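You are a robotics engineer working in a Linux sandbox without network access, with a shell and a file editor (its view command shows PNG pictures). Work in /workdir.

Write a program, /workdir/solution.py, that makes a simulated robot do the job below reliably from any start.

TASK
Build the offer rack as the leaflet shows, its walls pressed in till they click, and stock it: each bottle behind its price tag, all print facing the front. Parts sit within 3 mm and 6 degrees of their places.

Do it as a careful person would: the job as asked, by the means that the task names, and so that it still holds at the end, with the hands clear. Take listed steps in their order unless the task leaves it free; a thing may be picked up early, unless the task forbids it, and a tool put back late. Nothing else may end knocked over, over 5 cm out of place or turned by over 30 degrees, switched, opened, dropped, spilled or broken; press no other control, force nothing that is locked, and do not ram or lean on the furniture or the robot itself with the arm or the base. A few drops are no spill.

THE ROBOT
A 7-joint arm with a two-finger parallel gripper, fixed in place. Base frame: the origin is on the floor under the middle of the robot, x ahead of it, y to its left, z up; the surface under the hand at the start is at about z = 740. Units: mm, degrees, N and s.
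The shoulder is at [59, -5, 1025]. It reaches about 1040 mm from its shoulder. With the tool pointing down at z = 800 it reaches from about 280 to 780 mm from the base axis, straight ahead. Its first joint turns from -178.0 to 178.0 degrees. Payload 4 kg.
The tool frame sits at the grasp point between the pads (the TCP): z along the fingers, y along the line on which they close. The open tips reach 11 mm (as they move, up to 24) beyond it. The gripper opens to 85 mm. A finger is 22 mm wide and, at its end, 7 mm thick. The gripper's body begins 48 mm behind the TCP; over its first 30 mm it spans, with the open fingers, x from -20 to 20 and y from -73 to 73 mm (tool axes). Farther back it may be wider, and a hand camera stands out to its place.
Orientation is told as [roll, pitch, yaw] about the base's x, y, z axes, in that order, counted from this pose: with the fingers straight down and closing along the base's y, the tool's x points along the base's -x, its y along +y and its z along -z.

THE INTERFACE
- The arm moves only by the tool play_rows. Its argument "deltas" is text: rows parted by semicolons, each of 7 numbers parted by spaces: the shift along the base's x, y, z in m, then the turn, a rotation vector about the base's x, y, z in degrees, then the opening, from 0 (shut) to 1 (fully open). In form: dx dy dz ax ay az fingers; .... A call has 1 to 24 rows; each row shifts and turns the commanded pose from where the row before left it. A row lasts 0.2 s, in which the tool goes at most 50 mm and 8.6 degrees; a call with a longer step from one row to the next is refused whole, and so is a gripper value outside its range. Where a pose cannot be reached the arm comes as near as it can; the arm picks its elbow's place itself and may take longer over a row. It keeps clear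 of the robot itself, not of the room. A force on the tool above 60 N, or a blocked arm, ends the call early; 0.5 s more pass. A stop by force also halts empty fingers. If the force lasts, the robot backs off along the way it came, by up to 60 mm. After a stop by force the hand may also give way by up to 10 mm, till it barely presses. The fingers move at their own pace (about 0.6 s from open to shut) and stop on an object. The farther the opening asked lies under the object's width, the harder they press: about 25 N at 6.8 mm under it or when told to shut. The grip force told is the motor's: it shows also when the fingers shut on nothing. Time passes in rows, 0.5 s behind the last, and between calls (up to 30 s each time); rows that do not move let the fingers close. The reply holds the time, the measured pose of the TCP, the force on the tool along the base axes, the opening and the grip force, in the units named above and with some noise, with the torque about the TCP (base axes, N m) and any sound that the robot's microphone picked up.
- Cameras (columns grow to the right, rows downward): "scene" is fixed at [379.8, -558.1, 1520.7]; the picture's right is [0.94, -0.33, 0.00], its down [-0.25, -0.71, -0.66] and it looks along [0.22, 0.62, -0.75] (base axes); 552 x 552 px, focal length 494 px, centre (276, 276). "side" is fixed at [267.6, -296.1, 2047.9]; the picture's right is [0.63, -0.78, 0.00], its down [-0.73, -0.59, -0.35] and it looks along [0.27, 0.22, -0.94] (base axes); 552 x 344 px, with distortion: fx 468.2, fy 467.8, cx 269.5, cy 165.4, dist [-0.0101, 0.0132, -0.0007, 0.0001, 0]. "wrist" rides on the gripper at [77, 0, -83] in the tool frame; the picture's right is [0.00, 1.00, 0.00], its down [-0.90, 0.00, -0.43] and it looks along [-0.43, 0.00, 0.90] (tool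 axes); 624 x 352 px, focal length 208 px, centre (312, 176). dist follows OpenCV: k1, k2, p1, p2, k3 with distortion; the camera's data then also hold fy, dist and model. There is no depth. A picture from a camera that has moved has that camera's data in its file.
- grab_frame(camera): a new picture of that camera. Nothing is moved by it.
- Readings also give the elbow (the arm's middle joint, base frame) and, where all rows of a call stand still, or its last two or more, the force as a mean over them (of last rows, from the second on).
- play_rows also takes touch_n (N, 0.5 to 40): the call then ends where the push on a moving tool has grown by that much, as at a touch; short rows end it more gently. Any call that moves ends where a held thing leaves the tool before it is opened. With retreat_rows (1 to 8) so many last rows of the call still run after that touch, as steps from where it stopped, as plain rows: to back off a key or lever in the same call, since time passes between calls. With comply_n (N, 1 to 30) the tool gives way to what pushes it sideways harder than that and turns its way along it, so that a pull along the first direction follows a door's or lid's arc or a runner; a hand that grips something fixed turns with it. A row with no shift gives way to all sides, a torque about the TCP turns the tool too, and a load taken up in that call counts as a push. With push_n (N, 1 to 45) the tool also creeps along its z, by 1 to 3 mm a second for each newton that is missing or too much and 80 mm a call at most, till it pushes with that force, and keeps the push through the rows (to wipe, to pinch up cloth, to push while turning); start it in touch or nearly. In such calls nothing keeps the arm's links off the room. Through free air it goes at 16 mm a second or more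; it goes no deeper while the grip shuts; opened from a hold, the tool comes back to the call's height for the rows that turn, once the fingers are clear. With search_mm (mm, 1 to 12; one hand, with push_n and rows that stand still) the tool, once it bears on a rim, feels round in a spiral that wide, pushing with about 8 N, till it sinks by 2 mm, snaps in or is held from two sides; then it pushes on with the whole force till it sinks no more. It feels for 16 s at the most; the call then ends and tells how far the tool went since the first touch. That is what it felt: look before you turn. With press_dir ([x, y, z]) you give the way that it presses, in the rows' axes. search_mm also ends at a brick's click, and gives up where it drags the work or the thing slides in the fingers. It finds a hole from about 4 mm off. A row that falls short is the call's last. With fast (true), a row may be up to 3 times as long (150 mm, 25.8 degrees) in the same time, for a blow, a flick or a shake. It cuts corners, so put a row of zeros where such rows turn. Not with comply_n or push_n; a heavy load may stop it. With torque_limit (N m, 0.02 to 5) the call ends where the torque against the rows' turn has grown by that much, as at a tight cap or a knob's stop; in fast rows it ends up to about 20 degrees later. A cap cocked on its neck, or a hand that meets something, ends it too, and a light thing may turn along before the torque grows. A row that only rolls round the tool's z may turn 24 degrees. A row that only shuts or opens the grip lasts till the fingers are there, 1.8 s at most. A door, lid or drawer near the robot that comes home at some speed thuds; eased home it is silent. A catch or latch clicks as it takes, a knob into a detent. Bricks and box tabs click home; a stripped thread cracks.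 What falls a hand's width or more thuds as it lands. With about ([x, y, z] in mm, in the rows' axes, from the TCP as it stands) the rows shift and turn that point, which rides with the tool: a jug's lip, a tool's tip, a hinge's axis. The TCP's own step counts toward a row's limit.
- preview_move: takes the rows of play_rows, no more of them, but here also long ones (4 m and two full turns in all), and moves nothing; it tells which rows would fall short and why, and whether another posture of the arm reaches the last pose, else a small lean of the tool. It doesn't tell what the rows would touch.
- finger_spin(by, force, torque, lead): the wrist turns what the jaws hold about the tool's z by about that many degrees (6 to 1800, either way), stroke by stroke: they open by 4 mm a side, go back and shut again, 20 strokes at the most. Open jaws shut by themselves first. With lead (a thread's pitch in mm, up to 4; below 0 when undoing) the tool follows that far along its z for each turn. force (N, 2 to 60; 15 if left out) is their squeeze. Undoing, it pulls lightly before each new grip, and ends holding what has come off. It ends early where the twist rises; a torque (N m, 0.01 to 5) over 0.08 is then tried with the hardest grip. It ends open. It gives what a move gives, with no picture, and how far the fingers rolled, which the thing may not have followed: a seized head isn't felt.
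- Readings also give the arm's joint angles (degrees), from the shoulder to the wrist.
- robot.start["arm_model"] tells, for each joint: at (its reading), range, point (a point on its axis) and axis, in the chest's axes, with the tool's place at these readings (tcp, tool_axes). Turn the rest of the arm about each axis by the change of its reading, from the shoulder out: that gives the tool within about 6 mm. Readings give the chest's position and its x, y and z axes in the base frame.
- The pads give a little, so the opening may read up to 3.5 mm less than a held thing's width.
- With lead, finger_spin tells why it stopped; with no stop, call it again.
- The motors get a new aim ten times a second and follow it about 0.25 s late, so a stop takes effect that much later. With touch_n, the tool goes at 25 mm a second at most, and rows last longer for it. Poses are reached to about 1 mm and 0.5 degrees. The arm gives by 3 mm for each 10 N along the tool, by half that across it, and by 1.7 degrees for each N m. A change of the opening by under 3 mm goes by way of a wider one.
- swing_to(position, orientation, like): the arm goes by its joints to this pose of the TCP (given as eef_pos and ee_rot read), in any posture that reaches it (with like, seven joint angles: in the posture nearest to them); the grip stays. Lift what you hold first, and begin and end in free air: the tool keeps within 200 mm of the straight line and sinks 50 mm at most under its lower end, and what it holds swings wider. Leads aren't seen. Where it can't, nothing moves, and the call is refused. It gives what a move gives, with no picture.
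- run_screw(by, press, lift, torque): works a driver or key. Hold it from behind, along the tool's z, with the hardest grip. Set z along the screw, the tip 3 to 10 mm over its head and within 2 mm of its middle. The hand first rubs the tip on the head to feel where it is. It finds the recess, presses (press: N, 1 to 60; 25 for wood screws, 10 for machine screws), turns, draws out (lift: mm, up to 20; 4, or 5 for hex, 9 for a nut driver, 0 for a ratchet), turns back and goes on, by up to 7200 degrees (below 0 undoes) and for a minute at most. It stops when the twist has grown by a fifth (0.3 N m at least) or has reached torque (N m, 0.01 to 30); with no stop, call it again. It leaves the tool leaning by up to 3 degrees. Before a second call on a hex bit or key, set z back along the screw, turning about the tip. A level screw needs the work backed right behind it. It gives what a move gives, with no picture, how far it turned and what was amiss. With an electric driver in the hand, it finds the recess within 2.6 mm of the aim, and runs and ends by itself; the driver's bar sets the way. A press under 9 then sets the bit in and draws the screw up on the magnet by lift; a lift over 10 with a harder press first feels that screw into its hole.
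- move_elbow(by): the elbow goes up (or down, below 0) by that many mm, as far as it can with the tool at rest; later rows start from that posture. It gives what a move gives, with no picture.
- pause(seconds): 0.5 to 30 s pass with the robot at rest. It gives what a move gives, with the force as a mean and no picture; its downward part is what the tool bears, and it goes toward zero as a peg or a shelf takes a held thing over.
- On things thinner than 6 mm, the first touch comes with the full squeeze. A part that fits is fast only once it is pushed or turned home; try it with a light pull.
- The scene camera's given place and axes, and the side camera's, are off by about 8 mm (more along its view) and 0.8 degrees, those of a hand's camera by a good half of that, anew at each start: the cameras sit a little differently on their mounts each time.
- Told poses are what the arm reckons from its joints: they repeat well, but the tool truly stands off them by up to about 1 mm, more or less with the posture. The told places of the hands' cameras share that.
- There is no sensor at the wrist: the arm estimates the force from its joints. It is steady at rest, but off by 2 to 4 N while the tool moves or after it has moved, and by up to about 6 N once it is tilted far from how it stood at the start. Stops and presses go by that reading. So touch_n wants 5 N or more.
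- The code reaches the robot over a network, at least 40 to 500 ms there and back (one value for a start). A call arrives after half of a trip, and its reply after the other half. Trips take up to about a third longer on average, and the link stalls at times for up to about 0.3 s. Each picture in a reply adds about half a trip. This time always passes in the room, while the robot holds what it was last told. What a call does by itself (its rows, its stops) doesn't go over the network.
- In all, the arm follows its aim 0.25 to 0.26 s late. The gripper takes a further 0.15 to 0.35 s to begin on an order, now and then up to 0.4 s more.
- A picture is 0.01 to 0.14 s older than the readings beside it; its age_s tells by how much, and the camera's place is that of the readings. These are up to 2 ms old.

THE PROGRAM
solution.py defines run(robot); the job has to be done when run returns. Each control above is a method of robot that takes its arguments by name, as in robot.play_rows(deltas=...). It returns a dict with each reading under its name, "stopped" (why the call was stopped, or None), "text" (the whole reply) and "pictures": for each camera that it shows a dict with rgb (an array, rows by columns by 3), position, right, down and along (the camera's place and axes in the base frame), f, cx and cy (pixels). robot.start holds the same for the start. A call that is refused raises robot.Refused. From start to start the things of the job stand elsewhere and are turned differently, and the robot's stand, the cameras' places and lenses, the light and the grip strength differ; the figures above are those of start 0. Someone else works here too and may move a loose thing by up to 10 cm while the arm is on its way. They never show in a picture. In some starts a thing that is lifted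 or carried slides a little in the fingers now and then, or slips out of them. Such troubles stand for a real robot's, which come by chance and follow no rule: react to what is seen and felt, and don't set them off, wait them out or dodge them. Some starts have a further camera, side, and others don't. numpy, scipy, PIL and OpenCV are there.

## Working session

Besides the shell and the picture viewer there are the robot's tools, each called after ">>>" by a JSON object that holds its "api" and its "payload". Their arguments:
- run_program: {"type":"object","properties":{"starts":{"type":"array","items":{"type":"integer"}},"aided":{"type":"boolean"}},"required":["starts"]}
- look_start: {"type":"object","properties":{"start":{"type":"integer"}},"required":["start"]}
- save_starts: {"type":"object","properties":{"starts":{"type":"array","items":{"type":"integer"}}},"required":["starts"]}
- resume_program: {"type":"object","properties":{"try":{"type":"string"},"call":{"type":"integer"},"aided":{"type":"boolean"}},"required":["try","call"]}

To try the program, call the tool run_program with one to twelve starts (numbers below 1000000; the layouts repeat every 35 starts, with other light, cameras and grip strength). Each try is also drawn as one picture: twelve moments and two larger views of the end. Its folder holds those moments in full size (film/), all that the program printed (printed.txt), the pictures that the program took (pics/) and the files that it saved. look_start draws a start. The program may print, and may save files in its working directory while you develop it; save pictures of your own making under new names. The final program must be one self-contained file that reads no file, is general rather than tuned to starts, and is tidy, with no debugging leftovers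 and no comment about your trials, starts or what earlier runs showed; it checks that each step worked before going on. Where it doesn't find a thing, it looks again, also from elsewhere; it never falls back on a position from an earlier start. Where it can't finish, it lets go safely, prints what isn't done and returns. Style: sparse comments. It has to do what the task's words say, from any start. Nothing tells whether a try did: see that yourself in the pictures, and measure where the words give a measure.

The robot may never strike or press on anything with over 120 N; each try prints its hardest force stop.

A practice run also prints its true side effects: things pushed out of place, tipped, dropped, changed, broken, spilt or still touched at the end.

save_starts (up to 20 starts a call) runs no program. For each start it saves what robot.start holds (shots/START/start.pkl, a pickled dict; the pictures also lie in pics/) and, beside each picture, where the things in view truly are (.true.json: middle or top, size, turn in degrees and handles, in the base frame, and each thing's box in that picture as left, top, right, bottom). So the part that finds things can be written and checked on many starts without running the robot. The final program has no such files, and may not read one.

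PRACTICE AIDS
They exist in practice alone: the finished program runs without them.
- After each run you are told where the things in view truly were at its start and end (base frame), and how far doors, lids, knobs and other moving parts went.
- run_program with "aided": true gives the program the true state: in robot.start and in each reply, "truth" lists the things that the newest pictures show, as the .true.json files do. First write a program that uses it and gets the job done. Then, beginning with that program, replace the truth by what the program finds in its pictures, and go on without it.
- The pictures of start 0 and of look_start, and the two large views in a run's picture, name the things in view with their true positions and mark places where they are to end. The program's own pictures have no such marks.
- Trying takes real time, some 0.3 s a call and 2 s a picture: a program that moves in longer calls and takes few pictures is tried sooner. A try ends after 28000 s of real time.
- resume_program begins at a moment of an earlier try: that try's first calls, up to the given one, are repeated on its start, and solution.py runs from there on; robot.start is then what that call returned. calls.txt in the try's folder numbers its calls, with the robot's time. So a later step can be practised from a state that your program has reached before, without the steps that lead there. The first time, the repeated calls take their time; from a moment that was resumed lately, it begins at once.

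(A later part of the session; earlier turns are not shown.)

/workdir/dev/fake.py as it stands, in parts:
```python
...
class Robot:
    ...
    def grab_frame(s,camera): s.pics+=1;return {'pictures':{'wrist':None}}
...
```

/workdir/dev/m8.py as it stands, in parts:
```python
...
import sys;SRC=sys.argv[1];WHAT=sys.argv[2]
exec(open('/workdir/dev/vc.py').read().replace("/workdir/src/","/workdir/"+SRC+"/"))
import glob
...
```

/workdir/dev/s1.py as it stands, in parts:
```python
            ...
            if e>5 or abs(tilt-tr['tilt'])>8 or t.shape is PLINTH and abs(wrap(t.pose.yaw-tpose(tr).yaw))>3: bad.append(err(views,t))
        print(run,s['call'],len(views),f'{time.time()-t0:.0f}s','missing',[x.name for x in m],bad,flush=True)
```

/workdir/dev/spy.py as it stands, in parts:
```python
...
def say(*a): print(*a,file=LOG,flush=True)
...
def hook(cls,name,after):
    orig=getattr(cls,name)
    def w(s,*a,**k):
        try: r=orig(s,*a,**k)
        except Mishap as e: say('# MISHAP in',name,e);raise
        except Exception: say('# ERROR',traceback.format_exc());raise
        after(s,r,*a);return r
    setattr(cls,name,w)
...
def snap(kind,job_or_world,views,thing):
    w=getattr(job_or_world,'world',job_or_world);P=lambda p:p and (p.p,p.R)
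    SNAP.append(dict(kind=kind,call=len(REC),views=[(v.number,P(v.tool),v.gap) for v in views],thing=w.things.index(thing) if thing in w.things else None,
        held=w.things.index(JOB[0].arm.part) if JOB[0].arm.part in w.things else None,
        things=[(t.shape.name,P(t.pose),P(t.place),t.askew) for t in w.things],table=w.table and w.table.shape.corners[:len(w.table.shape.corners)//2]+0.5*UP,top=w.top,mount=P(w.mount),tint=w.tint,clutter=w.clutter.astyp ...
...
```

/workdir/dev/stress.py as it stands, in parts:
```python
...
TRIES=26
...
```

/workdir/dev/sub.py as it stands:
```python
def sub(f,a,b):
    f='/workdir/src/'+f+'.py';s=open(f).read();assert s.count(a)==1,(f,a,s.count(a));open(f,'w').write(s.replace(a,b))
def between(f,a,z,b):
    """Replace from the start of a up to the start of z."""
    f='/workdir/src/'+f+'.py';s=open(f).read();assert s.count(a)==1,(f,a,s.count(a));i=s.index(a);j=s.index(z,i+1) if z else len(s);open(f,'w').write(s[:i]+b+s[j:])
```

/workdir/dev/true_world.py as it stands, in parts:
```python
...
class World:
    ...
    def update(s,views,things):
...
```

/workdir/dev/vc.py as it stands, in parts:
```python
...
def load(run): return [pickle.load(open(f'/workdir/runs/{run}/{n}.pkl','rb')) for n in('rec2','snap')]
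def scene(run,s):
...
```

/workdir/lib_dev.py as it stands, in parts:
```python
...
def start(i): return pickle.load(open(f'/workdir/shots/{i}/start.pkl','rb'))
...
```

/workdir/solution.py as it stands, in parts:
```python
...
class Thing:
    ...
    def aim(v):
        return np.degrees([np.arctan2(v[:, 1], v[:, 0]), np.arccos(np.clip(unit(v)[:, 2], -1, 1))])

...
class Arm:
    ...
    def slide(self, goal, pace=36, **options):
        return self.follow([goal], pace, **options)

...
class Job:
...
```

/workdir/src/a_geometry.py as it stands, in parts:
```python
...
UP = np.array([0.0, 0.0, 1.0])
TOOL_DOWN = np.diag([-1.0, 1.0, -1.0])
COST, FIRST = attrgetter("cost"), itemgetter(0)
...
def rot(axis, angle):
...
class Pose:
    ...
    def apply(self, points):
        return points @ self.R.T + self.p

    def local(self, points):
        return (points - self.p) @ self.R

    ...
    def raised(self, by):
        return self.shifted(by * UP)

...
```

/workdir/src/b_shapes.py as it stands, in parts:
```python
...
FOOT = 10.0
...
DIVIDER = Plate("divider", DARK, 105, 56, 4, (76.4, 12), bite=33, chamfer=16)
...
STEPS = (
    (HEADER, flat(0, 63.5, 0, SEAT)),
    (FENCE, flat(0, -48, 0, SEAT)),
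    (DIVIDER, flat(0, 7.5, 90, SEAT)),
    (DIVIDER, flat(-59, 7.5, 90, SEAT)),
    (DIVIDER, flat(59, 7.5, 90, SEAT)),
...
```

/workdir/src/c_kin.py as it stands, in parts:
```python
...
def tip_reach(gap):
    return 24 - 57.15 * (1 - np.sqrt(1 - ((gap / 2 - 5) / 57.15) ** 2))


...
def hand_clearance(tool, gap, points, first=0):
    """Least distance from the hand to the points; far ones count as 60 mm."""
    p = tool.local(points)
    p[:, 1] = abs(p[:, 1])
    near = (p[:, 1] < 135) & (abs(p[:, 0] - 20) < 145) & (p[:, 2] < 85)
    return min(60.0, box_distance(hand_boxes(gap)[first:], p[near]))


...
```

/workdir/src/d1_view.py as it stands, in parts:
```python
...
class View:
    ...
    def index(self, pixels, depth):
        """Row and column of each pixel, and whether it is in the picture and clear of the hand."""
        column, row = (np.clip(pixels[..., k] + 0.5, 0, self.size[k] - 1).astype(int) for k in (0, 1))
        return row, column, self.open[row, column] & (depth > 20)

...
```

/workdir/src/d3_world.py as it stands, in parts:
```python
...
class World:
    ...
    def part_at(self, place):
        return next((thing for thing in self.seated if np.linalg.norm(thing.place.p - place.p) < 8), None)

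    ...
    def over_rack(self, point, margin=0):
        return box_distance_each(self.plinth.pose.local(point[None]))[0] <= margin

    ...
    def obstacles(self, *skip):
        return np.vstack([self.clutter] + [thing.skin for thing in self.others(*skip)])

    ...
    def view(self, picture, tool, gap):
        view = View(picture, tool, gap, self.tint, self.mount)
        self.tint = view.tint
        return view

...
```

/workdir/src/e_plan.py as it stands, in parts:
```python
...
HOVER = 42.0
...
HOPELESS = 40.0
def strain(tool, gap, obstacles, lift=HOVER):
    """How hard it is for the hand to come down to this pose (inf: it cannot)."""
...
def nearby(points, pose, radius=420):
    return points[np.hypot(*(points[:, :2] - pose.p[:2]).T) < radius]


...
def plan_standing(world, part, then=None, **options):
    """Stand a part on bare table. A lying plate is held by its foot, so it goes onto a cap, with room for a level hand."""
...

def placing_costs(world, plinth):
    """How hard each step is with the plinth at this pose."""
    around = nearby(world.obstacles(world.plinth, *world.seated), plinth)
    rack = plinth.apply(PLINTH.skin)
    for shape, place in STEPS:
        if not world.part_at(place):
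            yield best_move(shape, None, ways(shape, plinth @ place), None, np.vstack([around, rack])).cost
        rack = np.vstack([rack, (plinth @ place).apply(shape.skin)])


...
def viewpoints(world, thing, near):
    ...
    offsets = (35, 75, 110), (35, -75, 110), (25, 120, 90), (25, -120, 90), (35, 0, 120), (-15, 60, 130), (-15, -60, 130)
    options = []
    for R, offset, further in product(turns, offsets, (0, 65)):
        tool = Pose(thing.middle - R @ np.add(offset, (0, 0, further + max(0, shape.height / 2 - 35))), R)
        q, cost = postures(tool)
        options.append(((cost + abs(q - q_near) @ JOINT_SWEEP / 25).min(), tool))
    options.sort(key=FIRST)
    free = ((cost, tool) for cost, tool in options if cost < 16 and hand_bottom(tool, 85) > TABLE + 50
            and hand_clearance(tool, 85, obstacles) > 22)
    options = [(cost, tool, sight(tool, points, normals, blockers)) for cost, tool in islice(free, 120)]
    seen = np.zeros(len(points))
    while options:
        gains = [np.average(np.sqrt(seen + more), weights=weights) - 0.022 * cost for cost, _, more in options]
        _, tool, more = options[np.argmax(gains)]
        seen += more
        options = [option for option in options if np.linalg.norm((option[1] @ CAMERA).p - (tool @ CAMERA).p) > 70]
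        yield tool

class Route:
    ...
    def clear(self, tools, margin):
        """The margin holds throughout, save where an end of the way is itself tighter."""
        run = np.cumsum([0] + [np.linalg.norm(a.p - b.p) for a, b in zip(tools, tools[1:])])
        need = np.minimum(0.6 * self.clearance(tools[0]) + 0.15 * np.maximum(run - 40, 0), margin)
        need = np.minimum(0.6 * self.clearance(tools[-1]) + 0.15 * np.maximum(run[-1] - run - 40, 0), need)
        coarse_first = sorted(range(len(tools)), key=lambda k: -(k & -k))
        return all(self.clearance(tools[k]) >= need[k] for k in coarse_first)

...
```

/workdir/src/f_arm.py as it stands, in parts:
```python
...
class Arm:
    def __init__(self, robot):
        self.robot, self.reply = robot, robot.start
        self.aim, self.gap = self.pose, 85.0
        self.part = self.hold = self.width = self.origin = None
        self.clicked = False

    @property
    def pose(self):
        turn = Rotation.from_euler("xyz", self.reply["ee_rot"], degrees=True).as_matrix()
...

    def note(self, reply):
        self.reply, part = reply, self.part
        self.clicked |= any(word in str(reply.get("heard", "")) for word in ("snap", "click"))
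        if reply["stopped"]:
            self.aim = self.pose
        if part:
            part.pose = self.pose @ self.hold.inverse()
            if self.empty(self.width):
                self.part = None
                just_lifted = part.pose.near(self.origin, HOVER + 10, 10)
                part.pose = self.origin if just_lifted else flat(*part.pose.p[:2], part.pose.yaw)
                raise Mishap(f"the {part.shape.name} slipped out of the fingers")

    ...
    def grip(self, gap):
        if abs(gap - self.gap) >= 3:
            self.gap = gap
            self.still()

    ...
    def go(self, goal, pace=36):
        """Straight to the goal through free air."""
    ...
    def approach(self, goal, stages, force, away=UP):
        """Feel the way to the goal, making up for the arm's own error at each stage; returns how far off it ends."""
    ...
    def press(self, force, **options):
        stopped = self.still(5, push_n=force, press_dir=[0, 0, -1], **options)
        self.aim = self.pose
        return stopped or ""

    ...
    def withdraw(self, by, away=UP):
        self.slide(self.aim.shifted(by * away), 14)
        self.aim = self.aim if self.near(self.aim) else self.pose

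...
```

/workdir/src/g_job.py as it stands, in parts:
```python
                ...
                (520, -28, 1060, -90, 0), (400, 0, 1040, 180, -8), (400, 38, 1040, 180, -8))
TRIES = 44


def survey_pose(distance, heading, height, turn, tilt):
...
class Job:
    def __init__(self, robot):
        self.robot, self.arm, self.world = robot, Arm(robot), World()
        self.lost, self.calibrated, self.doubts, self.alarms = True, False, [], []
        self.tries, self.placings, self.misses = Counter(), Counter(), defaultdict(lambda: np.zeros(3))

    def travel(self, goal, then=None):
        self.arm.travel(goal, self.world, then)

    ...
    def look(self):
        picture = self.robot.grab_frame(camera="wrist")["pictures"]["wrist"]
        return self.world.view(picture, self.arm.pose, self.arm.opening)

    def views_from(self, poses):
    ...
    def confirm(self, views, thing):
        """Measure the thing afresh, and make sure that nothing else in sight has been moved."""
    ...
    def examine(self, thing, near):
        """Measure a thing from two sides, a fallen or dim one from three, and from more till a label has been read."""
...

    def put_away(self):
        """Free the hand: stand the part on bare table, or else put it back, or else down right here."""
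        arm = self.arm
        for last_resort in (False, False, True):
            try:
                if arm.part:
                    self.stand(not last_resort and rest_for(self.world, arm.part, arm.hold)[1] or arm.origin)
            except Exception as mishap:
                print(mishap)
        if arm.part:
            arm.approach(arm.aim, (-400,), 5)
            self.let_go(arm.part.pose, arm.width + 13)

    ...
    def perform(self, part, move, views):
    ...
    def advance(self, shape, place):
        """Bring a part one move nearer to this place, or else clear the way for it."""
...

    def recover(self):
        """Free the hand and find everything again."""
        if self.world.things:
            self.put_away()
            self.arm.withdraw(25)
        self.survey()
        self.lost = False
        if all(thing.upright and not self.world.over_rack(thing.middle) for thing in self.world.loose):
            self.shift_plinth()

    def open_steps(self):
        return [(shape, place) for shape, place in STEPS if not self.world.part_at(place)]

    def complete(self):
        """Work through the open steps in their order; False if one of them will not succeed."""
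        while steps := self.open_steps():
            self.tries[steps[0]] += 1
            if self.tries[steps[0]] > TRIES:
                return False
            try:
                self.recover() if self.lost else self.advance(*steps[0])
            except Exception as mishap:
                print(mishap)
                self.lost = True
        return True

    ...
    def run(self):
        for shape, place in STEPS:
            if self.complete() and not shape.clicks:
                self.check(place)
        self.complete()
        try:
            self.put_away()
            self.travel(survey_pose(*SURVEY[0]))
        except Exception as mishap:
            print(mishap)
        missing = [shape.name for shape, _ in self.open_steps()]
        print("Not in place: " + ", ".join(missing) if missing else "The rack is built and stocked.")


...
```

```bash
cd /workdir && grep -n "snap\| pop" runs/026_start277/log.txt | cut -c1-60; python3 - <<'EOF'
import pickle
R=pickle.load(open('/workdir/runs/026_start277/rec2.pkl','rb'))
for k,(n,r) in enumerate(R):
    if k>470 and isinstance(r,dict) and r.get('truth'):
        print(k,[(t['centre'],t['yaw'],t['tilt']) for t in r['truth'] if 'header' in t['name'] or 'plinth' in t['name']]) if k<520 or k>735 else None
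EOF
grep -n "def seated\|def loose\|def part_at\|def move_rack\|def over_rack\|def obstacles\|def track_rack\|def place_near\|def others\|def vanished\|def pedestals" -A16 src/d3_world.py | cut -c1-170 | head -190; cat dev/vc.py | head -60; cat build.sh; tail -20 dev/spy.py
```

```text
81:45 t136.1 follow<approach<insert<put {'touch_n': 7} [577.
116:75 t207.3 press<insert<put {'push_n': 14, 'search_mm': 4
148:102 t260.3 follow<approach<insert<put {'touch_n': 7} [58
277:205 t465.3 follow<approach<insert<put {'touch_n': 7} [64
360:263 t603.1 follow<approach<insert<put {'touch_n': 7} [52
673:490 t1174.7 follow<go<rise<travel  [556.1, 206.2, 1015.7
471 [([580.0, 263.0, 751.0], -180.0, 0), ([581.0, 200.0, 846.0], -180.0, 0)]
472 [([580.0, 263.0, 751.0], -180.0, 0), ([581.0, 200.0, 846.0], -180.0, 0)]
473 [([580.0, 263.0, 751.0], -180.0, 0), ([581.0, 200.0, 846.0], -180.0, 0)]
474 [([580.0, 263.0, 751.0], -180.0, 0), ([581.0, 200.0, 846.0], -180.0, 0)]
475 [([580.0, 263.0, 751.0], -180.0, 0), ([581.0, 200.0, 846.0], -180.0, 0)]
476 [([580.0, 263.0, 751.0], -180.0, 0), ([581.0, 200.0, 846.0], -180.0, 0)]
477 [([580.0, 263.0, 751.0], -180.0, 0), ([581.0, 200.0, 846.0], -180.0, 0)]
478 [([580.0, 263.0, 751.0], -180.0, 0), ([581.0, 200.0, 846.0], -180.0, 0)]
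479 [([580.0, 263.0, 751.0], -180.0, 0), ([581.0, 200.0, 846.0], -180.0, 0)]
480 [([580.0, 263.0, 751.0], -180.0, 0), ([581.0, 200.0, 846.0], -180.0, 0)]
481 [([580.0, 263.0, 751.0], -180.0, 0), ([581.0, 200.0, 846.0], -180.0, 0)]
482 [([580.0, 263.0, 751.0], -180.0, 0), ([581.0, 200.0, 846.0], -180.0, 0)]
483 [([580.0, 263.0, 751.0], -180.0, 0), ([581.0, 200.0, 846.0], -180.0, 0)]
484 [([580.0, 263.0, 751.0], -180.0, 0), ([581.0, 200.0, 846.0], -180.0, 0)]
485 [([580.0, 263.0, 751.0], -180.0, 0), ([581.0, 200.0, 846.0], -180.0, 0)]
486 [([580.0, 263.0, 751.0], -180.0, 0), ([581.0, 200.0, 846.0], -180.0, 0)]
487 [([580.0, 263.0, 751.0], -180.0, 0), ([581.0, 200.0, 846.0], -180.0, 0)]
488 [([580.0, 263.0, 751.0], -180.0, 0), ([581.0, 200.0, 846.0], -180.0, 0)]
489 [([580.0, 263.0, 751.0], -180.0, 0), ([581.0, 200.0, 846.0], -180.0, 0)]
490 [([580.0, 263.0, 751.0], -180.0, 0), ([581.0, 200.0, 846.0], -180.0, 0)]
491 [([580.0, 263.0, 751.0], -180.0, 0), ([581.0, 200.0, 846.0], -180.0, 0)]
492 [([580.0, 263.0, 751.0], -180.0, 0), ([581.0, 200.0, 846.0], -180.0, 0)]
493 [([580.0, 263.0, 751.0], -180.0, 0), ([581.0, 200.0, 846.0], -180.0, 0)]
494 [([580.0, 263.0, 751.0], -180.0, 0), ([581.0, 200.0, 846.0], -180.0, 0)]
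495 [([580.0, 263.0, 751.0], -180.0, 0), ([581.0, 200.0, 846.0], -180.0, 0)]
496 [([580.0, 263.0, 751.0], -180.0, 0), ([581.0, 200.0, 846.0], -180.0, 0)]
497 [([580.0, 263.0, 751.0], -180.0, 0), ([581.0, 200.0, 846.0], -180.0, 0)]
498 [([580.0, 263.0, 751.0], -180.0, 0), ([581.0, 200.0, 846.0], -180.0, 0)]
499 [([580.0, 263.0, 751.0], -180.0, 0), ([581.0, 200.0, 846.0], -180.0, 0)]
500 [([580.0, 263.0, 751.0], -180.0, 0), ([581.0, 200.0, 846.0], -180.0, 0)]
501 [([580.0, 263.0, 751.0], -180.0, 0), ([581.0, 200.0, 846.0], -180.0, 0)]
502 [([580.0, 263.0, 751.0], -180.0, 0), ([581.0, 200.0, 846.0], -180.0, 0)]
503 [([580.0, 263.0, 751.0], -180.0, 0), ([581.0, 200.0, 846.0], -180.0, 0)]
504 [([580.0, 263.0, 751.0], -180.0, 0), ([581.0, 200.0, 846.0], -180.0, 0)]
505 [([580.0, 263.0, 751.0], -180.0, 0), ([581.0, 200.0, 846.0], -180.0, 0)]
506 [([580.0, 263.0, 751.0], -180.0, 0), ([581.0, 200.0, 846.0], -180.0, 0)]
507 [([580.0, 263.0, 751.0], -180.0, 0), ([581.0, 200.0, 846.0], -180.0, 0)]
508 [([580.0, 263.0, 751.0], -180.0, 0), ([581.0, 200.0, 846.0], -180.0, 0)]
509 [([580.0, 263.0, 751.0], -180.0, 0), ([581.0, 200.0, 846.0], -180.0, 0)]
510 [([580.0, 263.0, 751.0], -180.0, 0), ([581.0, 200.0, 846.0], -180.0, 0)]
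511 [([580.0, 263.0, 751.0], -180.0, 0), ([581.0, 200.0, 846.0], -180.0, 0)]
512 [([580.0, 263.0, 751.0], -180.0, 0), ([581.0, 200.0, 846.0], -180.0, 0)]
513 [([580.0, 263.0, 751.0], -180.0, 0), ([581.0, 200.0, 846.0], -180.0, 0)]
514 [([580.0, 263.0, 751.0], -180.0, 0), ([581.0, 200.0, 846.0], -180.0, 0)]
515 [([580.0, 263.0, 751.0], -180.0, 0), ([581.0, 200.0, 846.0], -180.0, 0)]
516 [([580.0, 263.0, 751.0], -180.0, 0), ([581.0, 200.0, 846.0], -180.0, 0)]
517 [([580.0, 263.0, 751.0], -180.0, 0), ([581.0, 200.0, 846.0], -180.0, 0)]
518 [([580.0, 263.0, 751.0], -180.0, 0), ([581.0, 200.0, 846.0], -180.0, 0)]
519 [([580.0, 263.0, 751.0], -180.0, 0), ([581.0, 200.0, 846.0], -180.0, 0)]
736 [([580.0, 263.0, 751.0], -180.0, 0), ([581.0, 200.0, 846.0], -179.0, 0)]
737 [([580.0, 263.0, 751.0], -180.0, 0), ([581.0, 200.0, 846.0], -179.0, 0)]
738 [([580.0, 263.0, 751.0], -180.0, 0), ([581.0, 200.0, 846.0], -179.0, 0)]
739 [([580.0, 263.0, 751.0], -180.0, 0), ([581.0, 200.0, 846.0], -179.0, 0)]
740 [([580.0, 263.0, 751.0], -180.0, 0), ([581.0, 200.0, 846.0], -179.0, 0)]
741 [([580.0, 263.0, 751.0], -180.0, 0), ([581.0, 200.0, 846.0], -179.0, 0)]
742 [([580.0, 263.0, 751.0], -180.0, 0), ([581.0, 200.0, 846.0], -179.0, 0)]
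743 [([580.0, 263.0, 751.0], -180.0, 0), ([581.0, 200.0, 846.0], -179.0, 0)]
744 [([580.0, 263.0, 751.0], -180.0, 0), ([581.0, 200.0, 846.0], -179.0, 0)]
745 [([580.0, 263.0, 751.0], -180.0, 0), ([581.0, 200.0, 846.0], -179.0, 0)]
746 [([580.0, 263.0, 751.0], -180.0, 0), ([581.0, 200.0, 846.0], -179.0, 0)]
747 [([580.0, 263.0, 751.0], -180.0, 0), ([581.0, 200.0, 846.0], -179.0, 0)]
748 [([580.0, 263.0, 751.0], -180.0, 0), ([581.0, 200.0, 846.0], -179.0, 0)]
103:    def seated(self):
104-        return [thing for thing in self.things if thing.place]
105-
106-    @property
107:    def loose(self):
108-        return [thing for thing in self.things if not thing.place and thing.shape not in (PLINTH, LEAFLET)]
109-
110-    @property
111:    def pedestals(self):
112-        return [thing for thing in self.loose
113-                if isinstance(thing.shape, Bottle) and thing.upright and thing.pose.p[2] < TABLE + 5]
114-
115:    def part_at(self, place):
116-        return next((thing for thing in self.seated if np.linalg.norm(thing.place.p - place.p) < 8), None)
117-
118:    def place_near(self, thing, distance, angle):
119-        """The open place that this thing stands at, to within so many mm and degrees, or None."""
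120-        for shape, place in STEPS:
121-            if shape is thing.shape and self.part_at(place) in (None, thing):
122-                for way in ways(shape, place):
123-                    if thing.pose.near(self.plinth.pose @ way, distance, angle):
124-                        return way
125-        return None
126-
127:    def over_rack(self, point, margin=0):
128-        return box_distance_each(self.plinth.pose.local(point[None]))[0] <= margin
129-
130:    def others(self, *skip):
131-        return [thing for thing in self.things if thing not in skip]
132-
133-    def scene(self, *skip):
134-        return [self.table, *self.others(*skip)]
135-
136-    def backdrops(self, views, *skip):
137-        return [Backdrop(view, self.scene(*skip)) for view in views]
138-
139:    def obstacles(self, *skip):
140-        return np.vstack([self.clutter] + [thing.skin for thing in self.others(*skip)])
141-
142-    def bare_table(self, margin):
143-        """Points of the table that lie this far from its edge and from anything unknown."""
144-        return GROUND[::2, ::2][self.room[::2, ::2] > margin][:, :2]
145-
146-    def is_decoy(self, thing):
147-        """The fingers have twice closed here on something unlike a standing part."""
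148-        return thing.pose.R[2, 2] > 0.8 and sum(np.linalg.norm(point - thing.middle) < 30 for point in self.blanks) > 1
149-
150-    def in_working_space(self, point):
151-        """It lies over the table, or between the table and the robot."""
152-        corners = np.vstack([self.table.shape.outline, SHOULDER[:2]])
153-        return cv2.pointPolygonTest(cv2.convexHull(corners.astype(np.float32)), point[:2].tolist(), False) > 0
154-
155:    def move_rack(self, pose):
156-        motion = pose @ self.plinth.pose.inverse()
157-        for thing in self.seated:
158-            thing.pose = motion @ thing.pose
159-        self.plinth.pose = pose
160-
161-    def view(self, picture, tool, gap):
162-        view = View(picture, tool, gap, self.tint, self.mount)
163-        self.tint = view.tint
164-        return view
165-
166-    # ------------------------------------------------------------ finding
167-
168-    def supports(self, point):
169-        """The levels on which something seen at this point may rest."""
170-        levels = [TABLE]
171-        for thing in self.things:
--
313:    def track_rack(self, views):
314-        """Follow the rack through a small shift; False if it is not there."""
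315-        plinth, before = self.plinth, self.plinth.pose
316-        rack = [plinth] + [thing for thing in self.seated if thing.shape.clicks]
317-        refine(views, rack, self.scene(*rack), 3 * LEVEL, (6, 3.5, 2, 2))
318-        for thing in self.seated:
319-            if thing not in rack:
320-                thing.pose = plinth.pose @ before.inverse() @ thing.pose
321-        whole = Thing(Rack(rack[1:]), plinth.pose)
322-        seen, right, wood = sum(backdrop.tally(whole) for backdrop in self.backdrops(views, *rack))
323-        return right - 2 * wood >= 0.53 * seen - 0.025 * whole.shape.area
324-
325-    def refit(self, backdrops, thing, trial, grains=()):
326-        """The trial thing moved to its best fit close by, and the merit of that."""
327-        shape, spreads = trial.shape, (3, 3, 2, 2, 1.5, 1) if trial.askew else (3, 2, 2, 1.2)
328-        _, trial.pose = search(shape.patches, [*backdrops, *grains], trial.pose, trial.freedom, spreads, shape.height / 2 * UP)
329-        for _ in range(1 + 2 * trial.askew):
--
415:    def vanished(self, views, *skip):
416-        """The things in whose place the views show bare table."""
417-        tallies = {thing: self.tally(views, thing) for thing in self.others(*skip)}
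418-        return [thing for thing, (seen, _, wood) in tallies.items()
419-                if wood > 0.6 * seen + 0.08 and not self.track(views, thing)]
"""Loads the present sources and the snapshots of a dev run."""
import sys,os,time,functools; sys.path.insert(0,'/workdir')
from lib_dev import *
for n in('a_geometry','b_shapes','c_kin','d1_view','d2_fit','d3_world','e_plan','f_arm','g_job'):
    f=f'/workdir/src/{n}.py';exec(compile(open(f).read(),f,'exec'))
np.set_printoptions(suppress=True,linewidth=170,precision=2)
KIND={'rack plinth':PLINTH,'red header board':HEADER,'blue front fence':FENCE,'grey divider':DIVIDER,'brown price tag':IRON_TAG,'purple price tag':LUTEIN_TAG,'small iron bottle':IRON,'small lutein bottle':LUTEIN,'leaflet':LEAFLET}
NAMED={s.name:s for s in KIND.values()}
def tpose(t):
    p=flat(*t['centre'][:2],t['yaw']+(90 if 'div' in t['name'] else 0),t['centre'][2]-t['size'][2]/2)
    return p@flat(0,-96.5,0,0) if t['name']=='leaflet' else p
@functools.lru_cache(2)
def load(run): return [pickle.load(open(f'/workdir/runs/{run}/{n}.pkl','rb')) for n in('rec2','snap')]
def scene(run,s):
    REC=load(run)[0];P=lambda p:p and Pose(*p);w=World()
    w.things=[Thing(NAMED[n],P(p),P(pl),a) for n,p,pl,a in s['things']]
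    w.plinth=next((t for t in w.things if t.shape is PLINTH),None)
    if s['table'] is not None: w.table=Thing(Table(s['table']),HERE)
    w.top,w.mount,w.tint,w.clutter,w.room=s['top'],P(s['mount']),s['tint'],s['clutter'],s['room']
    views=[]
    for k,tool,gap in s['views']:
        r=REC[k][1];pic=r['pictures']['wrist'];v=w.view(dict(pic,rgb=cv2.imdecode(pic['rgb'],1)),P(tool),gap);v.truth=r.get('truth',[]);views.append(v)
    pick=lambda k:None if k is None else w.things[k]
    return w,views,pick(s['thing']),pick(s['held'])
def at(run,call): return scene(run,next(s for s in load(run)[1] if s['call']>=call))
def true_of(views,th):
    c=[t for v in views[::-1] for t in v.truth if KIND.get(t['name']) is th.shape]
    return min(c,key=lambda t:np.linalg.norm(t['centre']-th.middle),default=None)
def err(views,th):
    t=true_of(views,th)
    if t is None: return 'unseen'
    tilt=np.degrees(np.arccos(np.clip(th.pose.R[2,2],-1,1)))
    return f"{th.shape.name[:9]} e{(th.middle-t['centre']).round(1).tolist()} yaw {wrap(th.pose.yaw-tpose(t).yaw,th.shape.period):.1f} tilt {tilt:.0f}/{t['tilt']}{' askew' if th.askew else ''}"
COL=np.array([(200,160,110),(70,35,10),(255,255,255),(230,20,20),(80,200,255),(70,70,80),(150,50,230),(255,230,0),(0,200,0),(0,0,0)],'u1')
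def overlay(V,things,extra=None):
    d,p,o=V.render(things);im=(255*(V.rgb/255)**.7).astype('u1');o2=np.kron(o,np.ones((2,2),'i1'))
    im[cv2.morphologyEx((o2+1).astype('u1'),cv2.MORPH_GRADIENT,np.ones((2,2)))>0]=(0,255,0)
    if extra is not None:
        u,z=V.project(extra);r,c,ok=V.index(u,z);im[r[ok],c[ok]]=(255,0,255)
    return im
def paints(V): return COL[V.odds.argmax(0)]
def show(ims,cols=2,scale=1.0):
    if os.path.exists('/tmp/a.png'): os.remove('/tmp/a.png')
    montage(ims,'/tmp/a.png',cols,scale)
#!/bin/bash
# usage: build.sh [dev|stress]
cd /workdir
cat src/{a_geometry,b_shapes,c_kin,d1_view,d2_fit,d3_world,e_plan,f_arm,g_job}.py > solution.py
[ -n "$1" ] && cat dev/spy.py >> solution.py
[ "$1" = stress ] && cat dev/stress.py >> solution.py
python3 -c "compile(open('solution.py').read(),'solution.py','exec')" && wc -l solution.py
        held=w.things.index(JOB[0].arm.part) if JOB[0].arm.part in w.things else None,
        things=[(t.shape.name,P(t.pose),P(t.place),t.askew) for t in w.things],table=w.table and w.table.shape.corners[:len(w.table.shape.corners)//2]+0.5*UP,top=w.top,mount=P(w.mount),tint=w.tint,clutter=w.clutter.astype('f4'),room=w.room.astype('f4')))
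JOB=[]
def before(cls,name,f):
    orig=getattr(cls,name)
    def w(s,*a,**k): f(s,*a);return orig(s,*a,**k)
    setattr(cls,name,w)
before(Job,'confirm',lambda s,v,th:snap('confirm',s,v,th))
before(World,'find_all',lambda s,v:snap('survey',s,v,None))
hook(Job,'look',lambda s,r:setattr(r,'number',len(REC)-1))
def run(robot):
    t0=time.time();job=Job(Spy(robot));JOB.append(job)
    try: job.run()
    except Exception as e: print('ERR',repr(e)[:300],[f.name for f in traceback.extract_tb(e.__traceback__)])
    try:
        job.look();o=true_offs(LAST['truth'])
        print('offs',' '.join('?' if t is None else f'{np.linalg.norm(t[0]):.1f}/{t[1]:.0f}' for t in o[5:]),'walls',round(max([np.linalg.norm(t[0]) for t in o[:5] if t],default=-1),1),end=' ')
    except Exception as e: print(repr(e))
    pickle.dump(REC,open('rec2.pkl','wb'));pickle.dump(SNAP,open('snap.pkl','wb'))
    print('real',round(time.time()-t0),'cpu',round(time.process_time()),'pics',sum(n=='grab_frame' for n,_ in REC))
```

```bash
cd /workdir && cp -r src src_old13 && python3 - <<'EOF'
exec(open('/workdir/dev/sub.py').read())
sub('f_arm','''        self.clicked = False

    @property
    def pose(self):''','''        self.clicked, self.latches, self.popped_at = False, 0, self.pose.p

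    @property
    def pose(self):''')
sub('f_arm','''    def note(self, reply):
        self.reply, part = reply, self.part
        self.clicked |= any(word in str(reply.get("heard", "")) for word in ("snap", "click"))
''','''    def listen(self, reply):
        """Count the latches that hold: one snaps as it takes and pops as it lets go."""
        heard = str(reply.get("heard", ""))
        snaps, pops = heard.count("snap") + heard.count("click"), heard.count("pop")
        self.clicked |= snaps > 0
        self.latches += snaps - pops
        if pops:
            self.popped_at = self.pose.p

    def note(self, reply):
        self.reply, part = reply, self.part
        self.listen(reply)
''')
sub('g_job','''        picture = self.robot.grab_frame(camera="wrist")["pictures"]["wrist"]
        return self.world.view(picture, self.arm.pose, self.arm.opening)
''','''        reply = self.robot.grab_frame(camera="wrist")
        self.arm.listen(reply)
        return self.world.view(reply["pictures"]["wrist"], self.arm.pose, self.arm.opening)
''')
sub('e_plan','''            and hand_clearance(tool, 85, obstacles) > 22)
''','''            and all(hand_clearance(tool, gap, obstacles) > room for gap, room in ((85, 22), (45, 10), (0, 10))))
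''')
sub('e_plan','''def placing_costs(world, plinth):
''','''def plan_press(world, wall):
    """The cost of bearing on a wall's top edge with the shut fingertips, and the tool's pose in the wall's frame."""
    near, best = nearby(world.obstacles(wall), wall.pose), (np.inf, None)
    options = product((0, -6, 6, -15, 15, -26, 26), (0, -4, 4), range(-39, 40, 13), (0, -12, 12))
    for cost, x, y, tilt, lean in sorted(((x / 15) ** 2 + (y / 3) ** 2 + (tilt / 20) ** 2 + (lean / 6) ** 2, x, y, tilt, lean)
                                         for x, y, tilt, lean in options):
        for turn in range(0, 360, 45) if cost < best[0] else ():
            R = rot(0, lean) @ rot(1, tilt) @ rot(2, turn) @ TOOL_DOWN
            tool = Pose((x, y, wall.shape.height + 9 * abs(R[0, 2])) - tip_reach(0) * R[:, 2], R)
            best = min(best, (cost + abs(R[1, 1]) + strain(wall.pose @ tool, 0, near, 30), tool), key=FIRST)
    return best


def placing_costs(world, plinth):
''')
sub('g_job','''        self.tries, self.placings, self.misses = Counter(), Counter(), defaultdict(lambda: np.zeros(3))
''','''        self.tries, self.placings, self.misses = Counter(), Counter(), defaultdict(lambda: np.zeros(3))
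        self.pressings = Counter()
''')
sub('g_job','''    def put_away(self):
''','''    def press_home(self, wall, tool):
        """Bear on a wall with the shut fingertips, in case it is the one that has come loose."""
        arm = self.arm
        arm.grip(0)
        self.travel((wall.pose @ tool).raised(30), wall.pose @ tool)
        self.confirm([self.look()], self.world.plinth)
        arm.go((wall.pose @ tool).raised(30))
        self.pressings[wall.place] += 1
        if -5 < arm.approach(wall.pose @ tool, (18, -8), 5) < FOOT:
            for force in (14, 22):
                if self.unlatched():
                    arm.press(force)
        arm.withdraw(HOVER)
        if not self.unlatched():
            self.pressings.clear()

    def put_away(self):
''')
sub('g_job','''    def recover(self):
''','''    def unlatched(self):
        return self.arm.latches < len(self.world.walls)

    def doubtful_walls(self):
        return [wall for wall in self.world.walls if self.unlatched() and self.pressings[wall.place] < 2]

    def relatch(self):
        """Press the likeliest of the doubtful walls. Where the bottles leave no room for that, take one out."""
        world, walls = self.world, self.doubtful_walls()
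        fewest = min(self.pressings[wall.place] for wall in walls)
        walls = [wall for wall in walls if self.pressings[wall.place] == fewest]
        for wall in sorted(walls, key=lambda wall: np.linalg.norm(wall.middle - self.arm.popped_at)):
            cost, tool = plan_press(world, wall)
            if cost < HOPELESS:
                return self.press_home(wall, tool)
        bottles = [thing for thing in world.things if isinstance(thing.shape, Bottle) and world.over_rack(thing.middle)]
        if not bottles or any(wall.shape is not DIVIDER for wall in walls):
            return self.pressings.update(wall.place for wall in walls if not bottles or wall.shape is not DIVIDER)
        bottle = min(bottles, key=lambda bottle: world.plinth.pose.local(bottle.middle) @ (-0.5, 1, 0))
        views = self.examine(bottle, self.arm.aim)
        bottle.place = None
        self.perform(bottle, plan_standing(world, bottle), views)

    def recover(self):
''')
sub('g_job','''        while steps := self.open_steps():
            self.tries[steps[0]] += 1
            if self.tries[steps[0]] > TRIES:
                return False
            try:
                self.recover() if self.lost else self.advance(*steps[0])
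''','''        while tasks := [RELATCH] * bool(self.doubtful_walls() and self.tries[RELATCH] < TRIES) + self.open_steps():
            self.tries[tasks[0]] += 1
            if self.tries[tasks[0]] > TRIES:
                return False
            try:
                if self.lost:
                    self.recover()
                elif tasks[0] == RELATCH:
                    self.relatch()
                else:
                    self.advance(*tasks[0])
''')
sub('g_job','''TRIES = 44
''','''TRIES = 44
RELATCH = "relatch"
''')
sub('g_job','''        missing = [shape.name for shape, _ in self.open_steps()]
''','''        missing = [shape.name for shape, _ in self.open_steps()] + ["a wall that has come unlatched"] * self.unlatched()
''')
sub('d3_world','''    @property
    def loose(self):
''','''    @property
    def walls(self):
        return [thing for thing in self.seated if thing.shape.clicks]

    @property
    def loose(self):
''')
sub('d3_world','''[plinth] + [thing for thing in self.seated if thing.shape.clicks]''','''[plinth] + self.walls''')
EOF
grep -n "class Pose" -B2 -A50 src/a_geometry.py; grep -n "def find_all" -A75 src/d3_world.py; cat dev/stress.py; grep -n "clicks" src/*.py
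```

```text
48-
49-@dataclass(frozen=True, eq=False)
50:class Pose:
51-    p: np.ndarray
52-    R: np.ndarray
53-
54-    def __matmul__(self, other):
55-        return Pose(self.p + self.R @ other.p, self.R @ other.R)
56-
57-    def inverse(self):
58-        return Pose(-self.R.T @ self.p, self.R.T)
59-
60-    def apply(self, points):
61-        return points @ self.R.T + self.p
62-
63-    def local(self, points):
64-        return (points - self.p) @ self.R
65-
66-    def shifted(self, by):
67-        return Pose(self.p + by, self.R)
68-
69-    def raised(self, by):
70-        return self.shifted(by * UP)
71-
72-    def step_to(self, other):
73-        turn = Rotation.from_matrix(other.R @ self.R.T).as_rotvec(degrees=True)
74-        return np.r_[other.p - self.p, turn]
75-
76-    def near(self, other, distance, angle):
77-        step = self.step_to(other)
78-        return np.linalg.norm(step[:3]) < distance and np.linalg.norm(step[3:]) < angle
79-
80-    def stepped(self, step):
81-        return Pose(self.p + step[:3], Rotation.from_rotvec(step[3:], degrees=True).as_matrix() @ self.R)
82-
83-    @property
84-    def yaw(self):
85-        return bearing(self.R[:, 0])
86-
87-    @property
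88-    def lean(self):
89-        return float(np.degrees(np.arccos(min(1.0, abs(self.R[2, 2])))))
90-
91-
92-def flat(x, y, yaw, z=TABLE):
93-    return Pose(np.array([x, y, z], float), rot(2, yaw))
94-
95-
96-HERE = flat(0, 0, 0, 0)
97-
98-
99-def dot(a, b):
100-    return (a * b).sum(-1)
264:    def find_all(self, views):
265-        """Find everything anew; returns the shapes of which one is missing."""
266-        before, seated, self.things = self.things, self.seated, []
267-        self.table, self.top = table_top(views)
268-        pose = self.find_plinth(views, seated)
269-        if pose is None:
270-            self.things = before
271-            return [PLINTH]
272-        self.plinth = self.plinth or Thing(PLINTH, pose)
273-        self.things += [self.plinth, *seated]
274-        self.move_rack(pose)
275-        for _ in range(2):
276-            leaflets = [thing for thing in before if thing.shape is LEAFLET]
277-            self.things += filter(None, [self.find(LEAFLET, views, leaflets, [TABLE])])
278-        if self.mount is None:
279-            self.calibrate(views)
280-        self.track_rack(views)
281-        self.things = self.others(*(thing for thing in seated if self.absent(views, thing)))
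282-        rack = [self.plinth, *self.seated]
283-        missing = self.find_parts(views, [thing for thing in before if thing.shape in STOCK and thing not in rack])
284-        self.track_rack(views)
285-        for thing in self.others(*rack):
286-            refine(views, [thing], self.scene(thing), 3 * thing.freedom)
287-            self.turn_by_label(views, thing)
288-        height = clutter(self.backdrops(views), self.things, self.top)
289-        self.clutter = np.vstack([GROUND[0, :1], *(GROUND[height > z] + (z + 4) * UP for z in range(4, 290, 12))])
290-        well_seen = sum(view.index(*view.project(GROUND))[2] for view in views) > 1
291-        self.room = CELL * cv2.distanceTransform(np.uint8(self.top & well_seen & (height == 0)), cv2.DIST_L2, 5)
292-        return missing
293-
294-    def calibrate(self, views):
295-        """Solve for the camera's seat on its mount together with the plinth's pose."""
296-        mount, plinth = np.zeros(6), self.plinth
297-        if self.mount:
298-            mount = HERE.step_to(self.mount)
299-        for reach in (9, 7, 5, 4, 3, 2, 2):
300-            rows = []
301-            for view in views:
302-                outline = Outline(Backdrop(view, self.scene(plinth)), plinth)
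303-                if len(outline.points):
304-                    by_camera = -outline.leverage(view.camera.p) @ np.kron(np.eye(2), view.camera.R)
305-                    rows.append(np.c_[by_camera, outline.leverage(plinth.middle), np.transpose(outline.match(reach))])
306-            rows = np.vstack(rows)
307-            spread = np.r_[3, 3, 6, 0.5, 0.5, 0.5, 10 * LEVEL]
308-            step = solve(rows[:, :12], rows[:, 12], rows[:, 13], spread, reach / 4, np.r_[mount, np.zeros(6)])
309-            mount += step[:6]
310-            self.mount = HERE.stepped(mount)
311-            self.move_rack(about(plinth.middle, step[6:]) @ plinth.pose)
312-            for view in views:
313-                view.remount(self.mount)
314-
315-    # ------------------------------------------------------------ keeping track
316-
317-    def track_rack(self, views):
318-        """Follow the rack through a small shift; False if it is not there."""
319-        plinth, before = self.plinth, self.plinth.pose
320-        rack = [plinth] + self.walls
321-        refine(views, rack, self.scene(*rack), 3 * LEVEL, (6, 3.5, 2, 2))
322-        for thing in self.seated:
323-            if thing not in rack:
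324-                thing.pose = plinth.pose @ before.inverse() @ thing.pose
325-        whole = Thing(Rack(rack[1:]), plinth.pose)
326-        seen, right, wood = sum(backdrop.tally(whole) for backdrop in self.backdrops(views, *rack))
327-        return right - 2 * wood >= 0.53 * seen - 0.025 * whole.shape.area
328-
329-    def refit(self, backdrops, thing, trial, grains=()):
330-        """The trial thing moved to its best fit close by, and the merit of that."""
331-        shape, spreads = trial.shape, (3, 3, 2, 2, 1.5, 1) if trial.askew else (3, 2, 2, 1.2)
332-        _, trial.pose = search(shape.patches, [*backdrops, *grains], trial.pose, trial.freedom, spreads, shape.height / 2 * UP)
333-        for _ in range(1 + 2 * trial.askew):
334-            refine([backdrop.view for backdrop in backdrops], [trial], self.scene(thing), 3 * trial.freedom)
335-        if isinstance(shape, Bottle):
336-            trial.pose = trial.pose @ flat(0, 0, (trial.pose.inverse() @ thing.pose).yaw, 0)
337-        return quality(backdrops, trial) + closeness(backdrops, trial), trial
338-
339-    def settle(self, backdrops, thing, merit, fit):


# Practice only: lets held parts fall on purpose over the rack, to exercise the recovery.
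DROP={'left':4,'on':False,'done':set()};RNG=np.random.default_rng()
TRIES=26
def arm_drop(s,place):
    sh=s.arm.part.shape;k=len(s.world.seated)
    p=0.3 if isinstance(sh,Bottle) else 0.1 if sh is HEADER else 0.25 if sh is FENCE else (0.3,0.7,0.6)[min(max(k-2,0),2)] if sh is DIVIDER else 0.4
    DROP['on']=bool(DROP['left'] and k not in DROP['done'] and RNG.random()<p)
before(Job,'carry_to',arm_drop)
before(Job,'put',lambda s,p:DROP.update(on=False))
before(Job,'stand',lambda s,*p:DROP.update(on=False))
plain=Spy.__getattr__
def dropping(s,n):
    f=plain(s,n)
    def g(**k):
        arm=JOB[0].arm if JOB else None
        if n=='play_rows' and arm and arm.part and DROP['on'] and 'touch_n' not in k and 'push_n' not in k:
            w=JOB[0].world;rows=[[float(v) for v in r.split()] for r in k['deltas'].split(';')]
            pose,over=arm.pose,[]
            for i,r in enumerate(rows):
                pose=pose.stepped(np.r_[np.array(r[:3])*1000,r[3:6]])
                if w.over_rack((pose@arm.hold.inverse()).apply(arm.part.shape.height/2*UP),4): over.append(i)
            if over:
                j=max(0,int(RNG.choice(over))-1)
                DROP['on']=False;DROP['left']-=1;DROP['done'].add(len(w.seated))
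                rows+=[[0]*7 for _ in range(max(0,j+6-len(rows)))]
                for r in rows[j:j+3]: r[6]=(arm.width+4)/85
                say('# DROP',arm.part.shape.name,'row',j,'of',len(rows),'over',over,'seated',len(w.seated))
                reply=plain(s,'play_rows')(deltas=';'.join(' '.join(f'{v:.6f}' for v in r) for r in rows[:24]))
                reply['stopped']=reply['stopped'] or 'dropped'
                return reply
        return f(**k)
    return g
Spy.__getattr__=dropping
src/b_shapes.py:14:    period, edge_step, creases_show, clicks = 360, 4.0, False, False
src/b_shapes.py:72:        self.clicks = length > 100
src/b_shapes.py:77:        self.release_gap = 14 if self.clicks else 8
src/b_shapes.py:107:        offsets = (0, -12, 12, -25, 25, -38, 38) if self.clicks else (0, -10, 10)
src/d3_world.py:108:        return [thing for thing in self.seated if thing.shape.clicks]
src/e_plan.py:256:    spots = product((0, -0.5, 0.5) if shape.clicks else (0,), (0.5, 0.3, 0.7))
src/g_job.py:176:        part.place = place if shape.clicks else None
src/g_job.py:179:        """Feel a foot into its pocket, and press a wall till it clicks; False if it does not go home."""
src/g_job.py:193:            within = "sank" in arm.press(14 if shape.clicks else 9, search_mm=4) or arm.pose.p[2] - goal.p[2] < FOOT / 2
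src/g_job.py:194:        if not shape.clicks or arm.clicked:
src/g_job.py:281:        elif not part.shape.clicks:
src/g_job.py:394:            if self.complete() and not shape.clicks:
```

```bash
cd /workdir && python3 - <<'EOF'
exec(open('/workdir/dev/sub.py').read())
s=open('src/g_job.py').read()
a=s.index('    def doubtful_walls(self):'); b=s.index('    def recover(self):')
s=s[:a]+'''    def doubtful_walls(self):
        return [wall for wall in self.world.walls if self.unlatched() and self.pressings[wall] < 2]

    def relatch(self):
        """Press the likeliest of the doubtful walls. Where the bottles leave no room for that, take one out."""
        world = self.world
        tools = {wall: plan_press(world, wall) for wall in self.doubtful_walls()}
        wall = min(tools, key=lambda w: (self.pressings[w], not tools[w], np.linalg.norm(w.middle - self.arm.popped_at)))
        bottles = [thing for thing in world.things if isinstance(thing.shape, Bottle) and world.over_rack(thing.middle)]
        if tools[wall]:
            self.press_home(wall, tools[wall])
        elif bottles and wall.shape is DIVIDER:
            bottle = min(bottles, key=lambda bottle: world.plinth.pose.local(bottle.middle) @ (-0.5, 1, 0))
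            views = self.examine(bottle, self.arm.aim)
            bottle.place = None
            self.perform(bottle, plan_standing(world, bottle), views)
        else:
            self.pressings[wall] += 1

'''+s[b:]
s=s.replace('self.pressings[wall.place] += 1','self.pressings[wall] += 1')
open('src/g_job.py','w').write(s)
s=open('src/e_plan.py').read()
a=s.index('def plan_press(world, wall):'); b=s.index('def placing_costs(')
s=s[:a]+'''def plan_press(world, wall):
    """The tool's pose, in the wall's frame, for bearing on its top edge with the shut fingertips; or None."""
    near, best = nearby(world.obstacles(wall), wall.pose), (HOPELESS, None)
    options = np.array(list(product((0, -6, 6, -15, 15, -26, 26), (0, -4, 4), range(-39, 40, 13), (0, -12, 12))))
    for cost, (x, y, tilt, lean) in sorted(zip(((options / (15, 3, 20, 6)) ** 2).sum(1), options), key=FIRST):
        for turn in range(0, 360, 45) if cost < best[0] else ():
            R = rot(0, lean) @ rot(1, tilt) @ rot(2, turn) @ TOOL_DOWN
            tool = Pose((x, y, wall.shape.height + 9 * abs(R[0, 2])) - tip_reach(0) * R[:, 2], R)
            best = min(best, (cost + abs(R[1, 1]) + strain(wall.pose @ tool, 0, near, 30), tool), key=FIRST)
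    return best[1]


'''+s[b:]
open('src/e_plan.py','w').write(s)
EOF
cat > dev/pr.py <<'EOF'
exec(open('/workdir/dev/vc.py').read())
import glob
seen=set()
for d in sorted(glob.glob('/workdir/runs/02[0-9]_*/snap.pkl'))[::-1]:
    run=d.split('/')[3]; lay=int(run.split('start')[1])%35
    if lay in seen or lay%2!=int(sys.argv[1]): continue
    try:
        S=pickle.load(open(d,'rb')); s=dict(S[-1],views=[])
        if sum(t[2] is not None for t in s['things'])<10: continue
        load=lambda run:[None,None]
        w,_,_,_=scene(run,s)
    except Exception as e: print(run,'skip',repr(e)[:80]); continue
    seen.add(lay); out=[]; t0=time.time()
    def desc(wall):
        t=plan_press(w,wall)
        if not t: return 'NONE'
        tip=t.apply(tip_reach(0)*UP); near=nearby(w.obstacles(wall),wall.pose)
        return f'({tip[0]:.0f},{tip[1]:.0f}) l{t.lean:.0f} s{strain(wall.pose@t,0,near,30):.0f} c{hand_clearance(wall.pose@t,0,near):.0f}'
    for wall in w.walls: out.append(wall.shape.name[:3]+' '+desc(wall))
    bottles=[t for t in w.things if isinstance(t.shape,Bottle)]
    b=min(bottles,key=lambda b:w.plinth.pose.local(b.middle)@(-0.5,1,0)); m=plan_standing(w,b); w.things.remove(b)
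    mid=w.part_at(STEPS[2][1])
    print(run,lay,' | '.join(out),'|| 3:',desc(mid),f'out {m.cost:.0f}',f'{time.time()-t0:.0f}s',flush=True)
EOF
(OMP_NUM_THREADS=1 timeout 300 python3 dev/pr.py 0 > /tmp/p0.txt 2>&1 & OMP_NUM_THREADS=1 timeout 300 python3 dev/pr.py 1 > /tmp/p1.txt 2>&1; wait); cat /tmp/p0.txt /tmp/p1.txt
```

```text
029_start333 18 hea (0,0) l13 s0 c60 | fro (-6,-4) l18 s7 c3 | div NONE | div (0,4) l13 s7 c2 | div (0,-4) l13 s7 c4 || 3: (0,4) l13 s8 c2 out 1 47s
029_start327 12 hea (0,0) l0 s0 c60 | fro (6,-4) l18 s6 c3 | div NONE | div (0,-4) l13 s7 c3 | div (0,4) l13 s7 c2 || 3: (-6,-4) l18 s4 c3 out 0 53s
029_start321 6 hea (0,0) l13 s0 c60 | fro (-6,-4) l18 s6 c3 | div NONE | div (0,4) l13 s7 c2 | div (0,-4) l13 s7 c3 || 3: (0,-4) l13 s7 c3 out 0 42s
029_start315 0 hea (0,0) l0 s0 c60 | fro (6,-4) l18 s6 c3 | div NONE | div (0,-4) l13 s8 c2 | div (0,4) l13 s7 c3 || 3: (-6,-4) l18 s3 c4 out 1 52s
026_start277 32 hea (0,0) l0 s0 c60 | fro (6,4) l18 s7 c3 | div NONE | div (0,4) l13 s7 c4 | div (0,-4) l13 s7 c3 || 3: (0,-4) l13 s8 c2 out 0 51s
029_start336 21 hea (0,0) l0 s0 c60 | fro (15,0) l13 s1 c6 | div (0,4) l13 s8 c2 | div (0,-4) l13 s7 c3 | div (6,0) l13 s0 c8 || 3: (0,4) l13 s8 c2 out inf 33s
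029_start330 15 hea (0,0) l0 s0 c60 | fro (-6,-4) l18 s6 c3 | div NONE | div (0,-4) l13 s8 c2 | div (0,-4) l13 s8 c1 || 3: (0,-4) l13 s8 c2 out 0 52s
029_start324 9 hea (0,0) l0 s0 c60 | fro (6,4) l18 s6 c3 | div (0,4) l13 s7 c2 | div NONE | div (0,4) l13 s8 c2 || 3: (0,-4) l13 s7 c2 out 1 50s
026_start262 17 hea (0,0) l0 s0 c60 | fro (6,-4) l18 s6 c3 | div (0,-4) l13 s8 c1 | div NONE | div (0,4) l13 s7 c3 || 3: (6,4) l18 s3 c4 out 0 47s
026_start246 1 hea (0,0) l13 s0 c60 | fro (6,4) l18 s7 c3 | div NONE | div (0,-4) l13 s7 c3 | div (0,4) l13 s7 c2 || 3: (-6,-4) l18 s4 c3 out 1 39s
024_start307 27 hea (0,0) l0 s0 c60 | fro (6,4) l18 s6 c3 | div (0,4) l13 s8 c2 | div NONE | div (0,-4) l13 s8 c1 || 3: (0,-4) l13 s8 c2 out 1 53s
```

```bash
cd /workdir && python3 - <<'EOF'
exec(open('/workdir/dev/sub.py').read())
sub('e_plan','''    options = np.array(list(product((0, -6, 6, -15, 15, -26, 26), (0, -4, 4), range(-39, 40, 13), (0, -12, 12))))
''','''    options = np.array(list(product((0, -6, 6, -18, 18), (0, -4, 4), (0, -13, 13, -30, 30), (0, -12, 12))))
''')
EOF
cat > dev/unlatch.py <<'EOF'


# Practice only: frees a wall from its latch on purpose, to exercise the pressing.
MODES={(586,305):{2:11},(739,227):{0:0},(406,161):{1:11},(642,239):{4:11},(549,171):{0:11},(559,349):{2:0,3:9}}
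HID={}
plain_insert=Job.insert
def insert(s,goal,shape):
    ok=plain_insert(s,goal,shape);arm=s.arm;k=len(s.world.seated)
    if ok and shape.clicks and k in MODE:
        when=MODE.pop(k);arm.press(2);home=arm.pose;n=arm.latches
        for _ in range(6):
            if arm.latches==n: arm.slide(arm.aim.raised(1.5),2)
        arm.approach(home,(4,2.2),5)
        say('# UNLATCHED',k,n,arm.latches)
        if when and arm.latches<n: arm.latches+=1;HID[k]=when
    return ok
Job.insert=insert
plain_doubt=Job.doubtful_walls
def doubtful(s):
    for k,when in list(HID.items()):
        if len(s.world.seated)>=when: del HID[k];s.arm.latches-=1;s.arm.popped_at=s.arm.pose.p;say('# TOLD',k)
    return plain_doubt(s)
Job.doubtful_walls=doubtful
hook(Job,'press_home',lambda s,r,wall,tool:(say('# pressed',wall.shape.name,wall.place.p.tolist(),'latches',s.arm.latches),print('pressed',wall.shape.name,wall.place.p[0],s.arm.latches,len(s.world.walls))))
hook(Job,'relatch',lambda s,r:None)
dev_run=run
def run(robot):
    global MODE
    c=next(t['centre'] for t in robot.start['truth'] if 'plinth' in t['name'])
    MODE=dict(MODES[min(MODES,key=lambda p:np.hypot(p[0]-c[0],p[1]-c[1]))]);print(MODE)
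    dev_run(robot)
EOF
./build.sh dev && cat dev/unlatch.py >> solution.py && python3 -c "compile(open('solution.py').read(),'s','exec')"
```

```text
2665 solution.py
```

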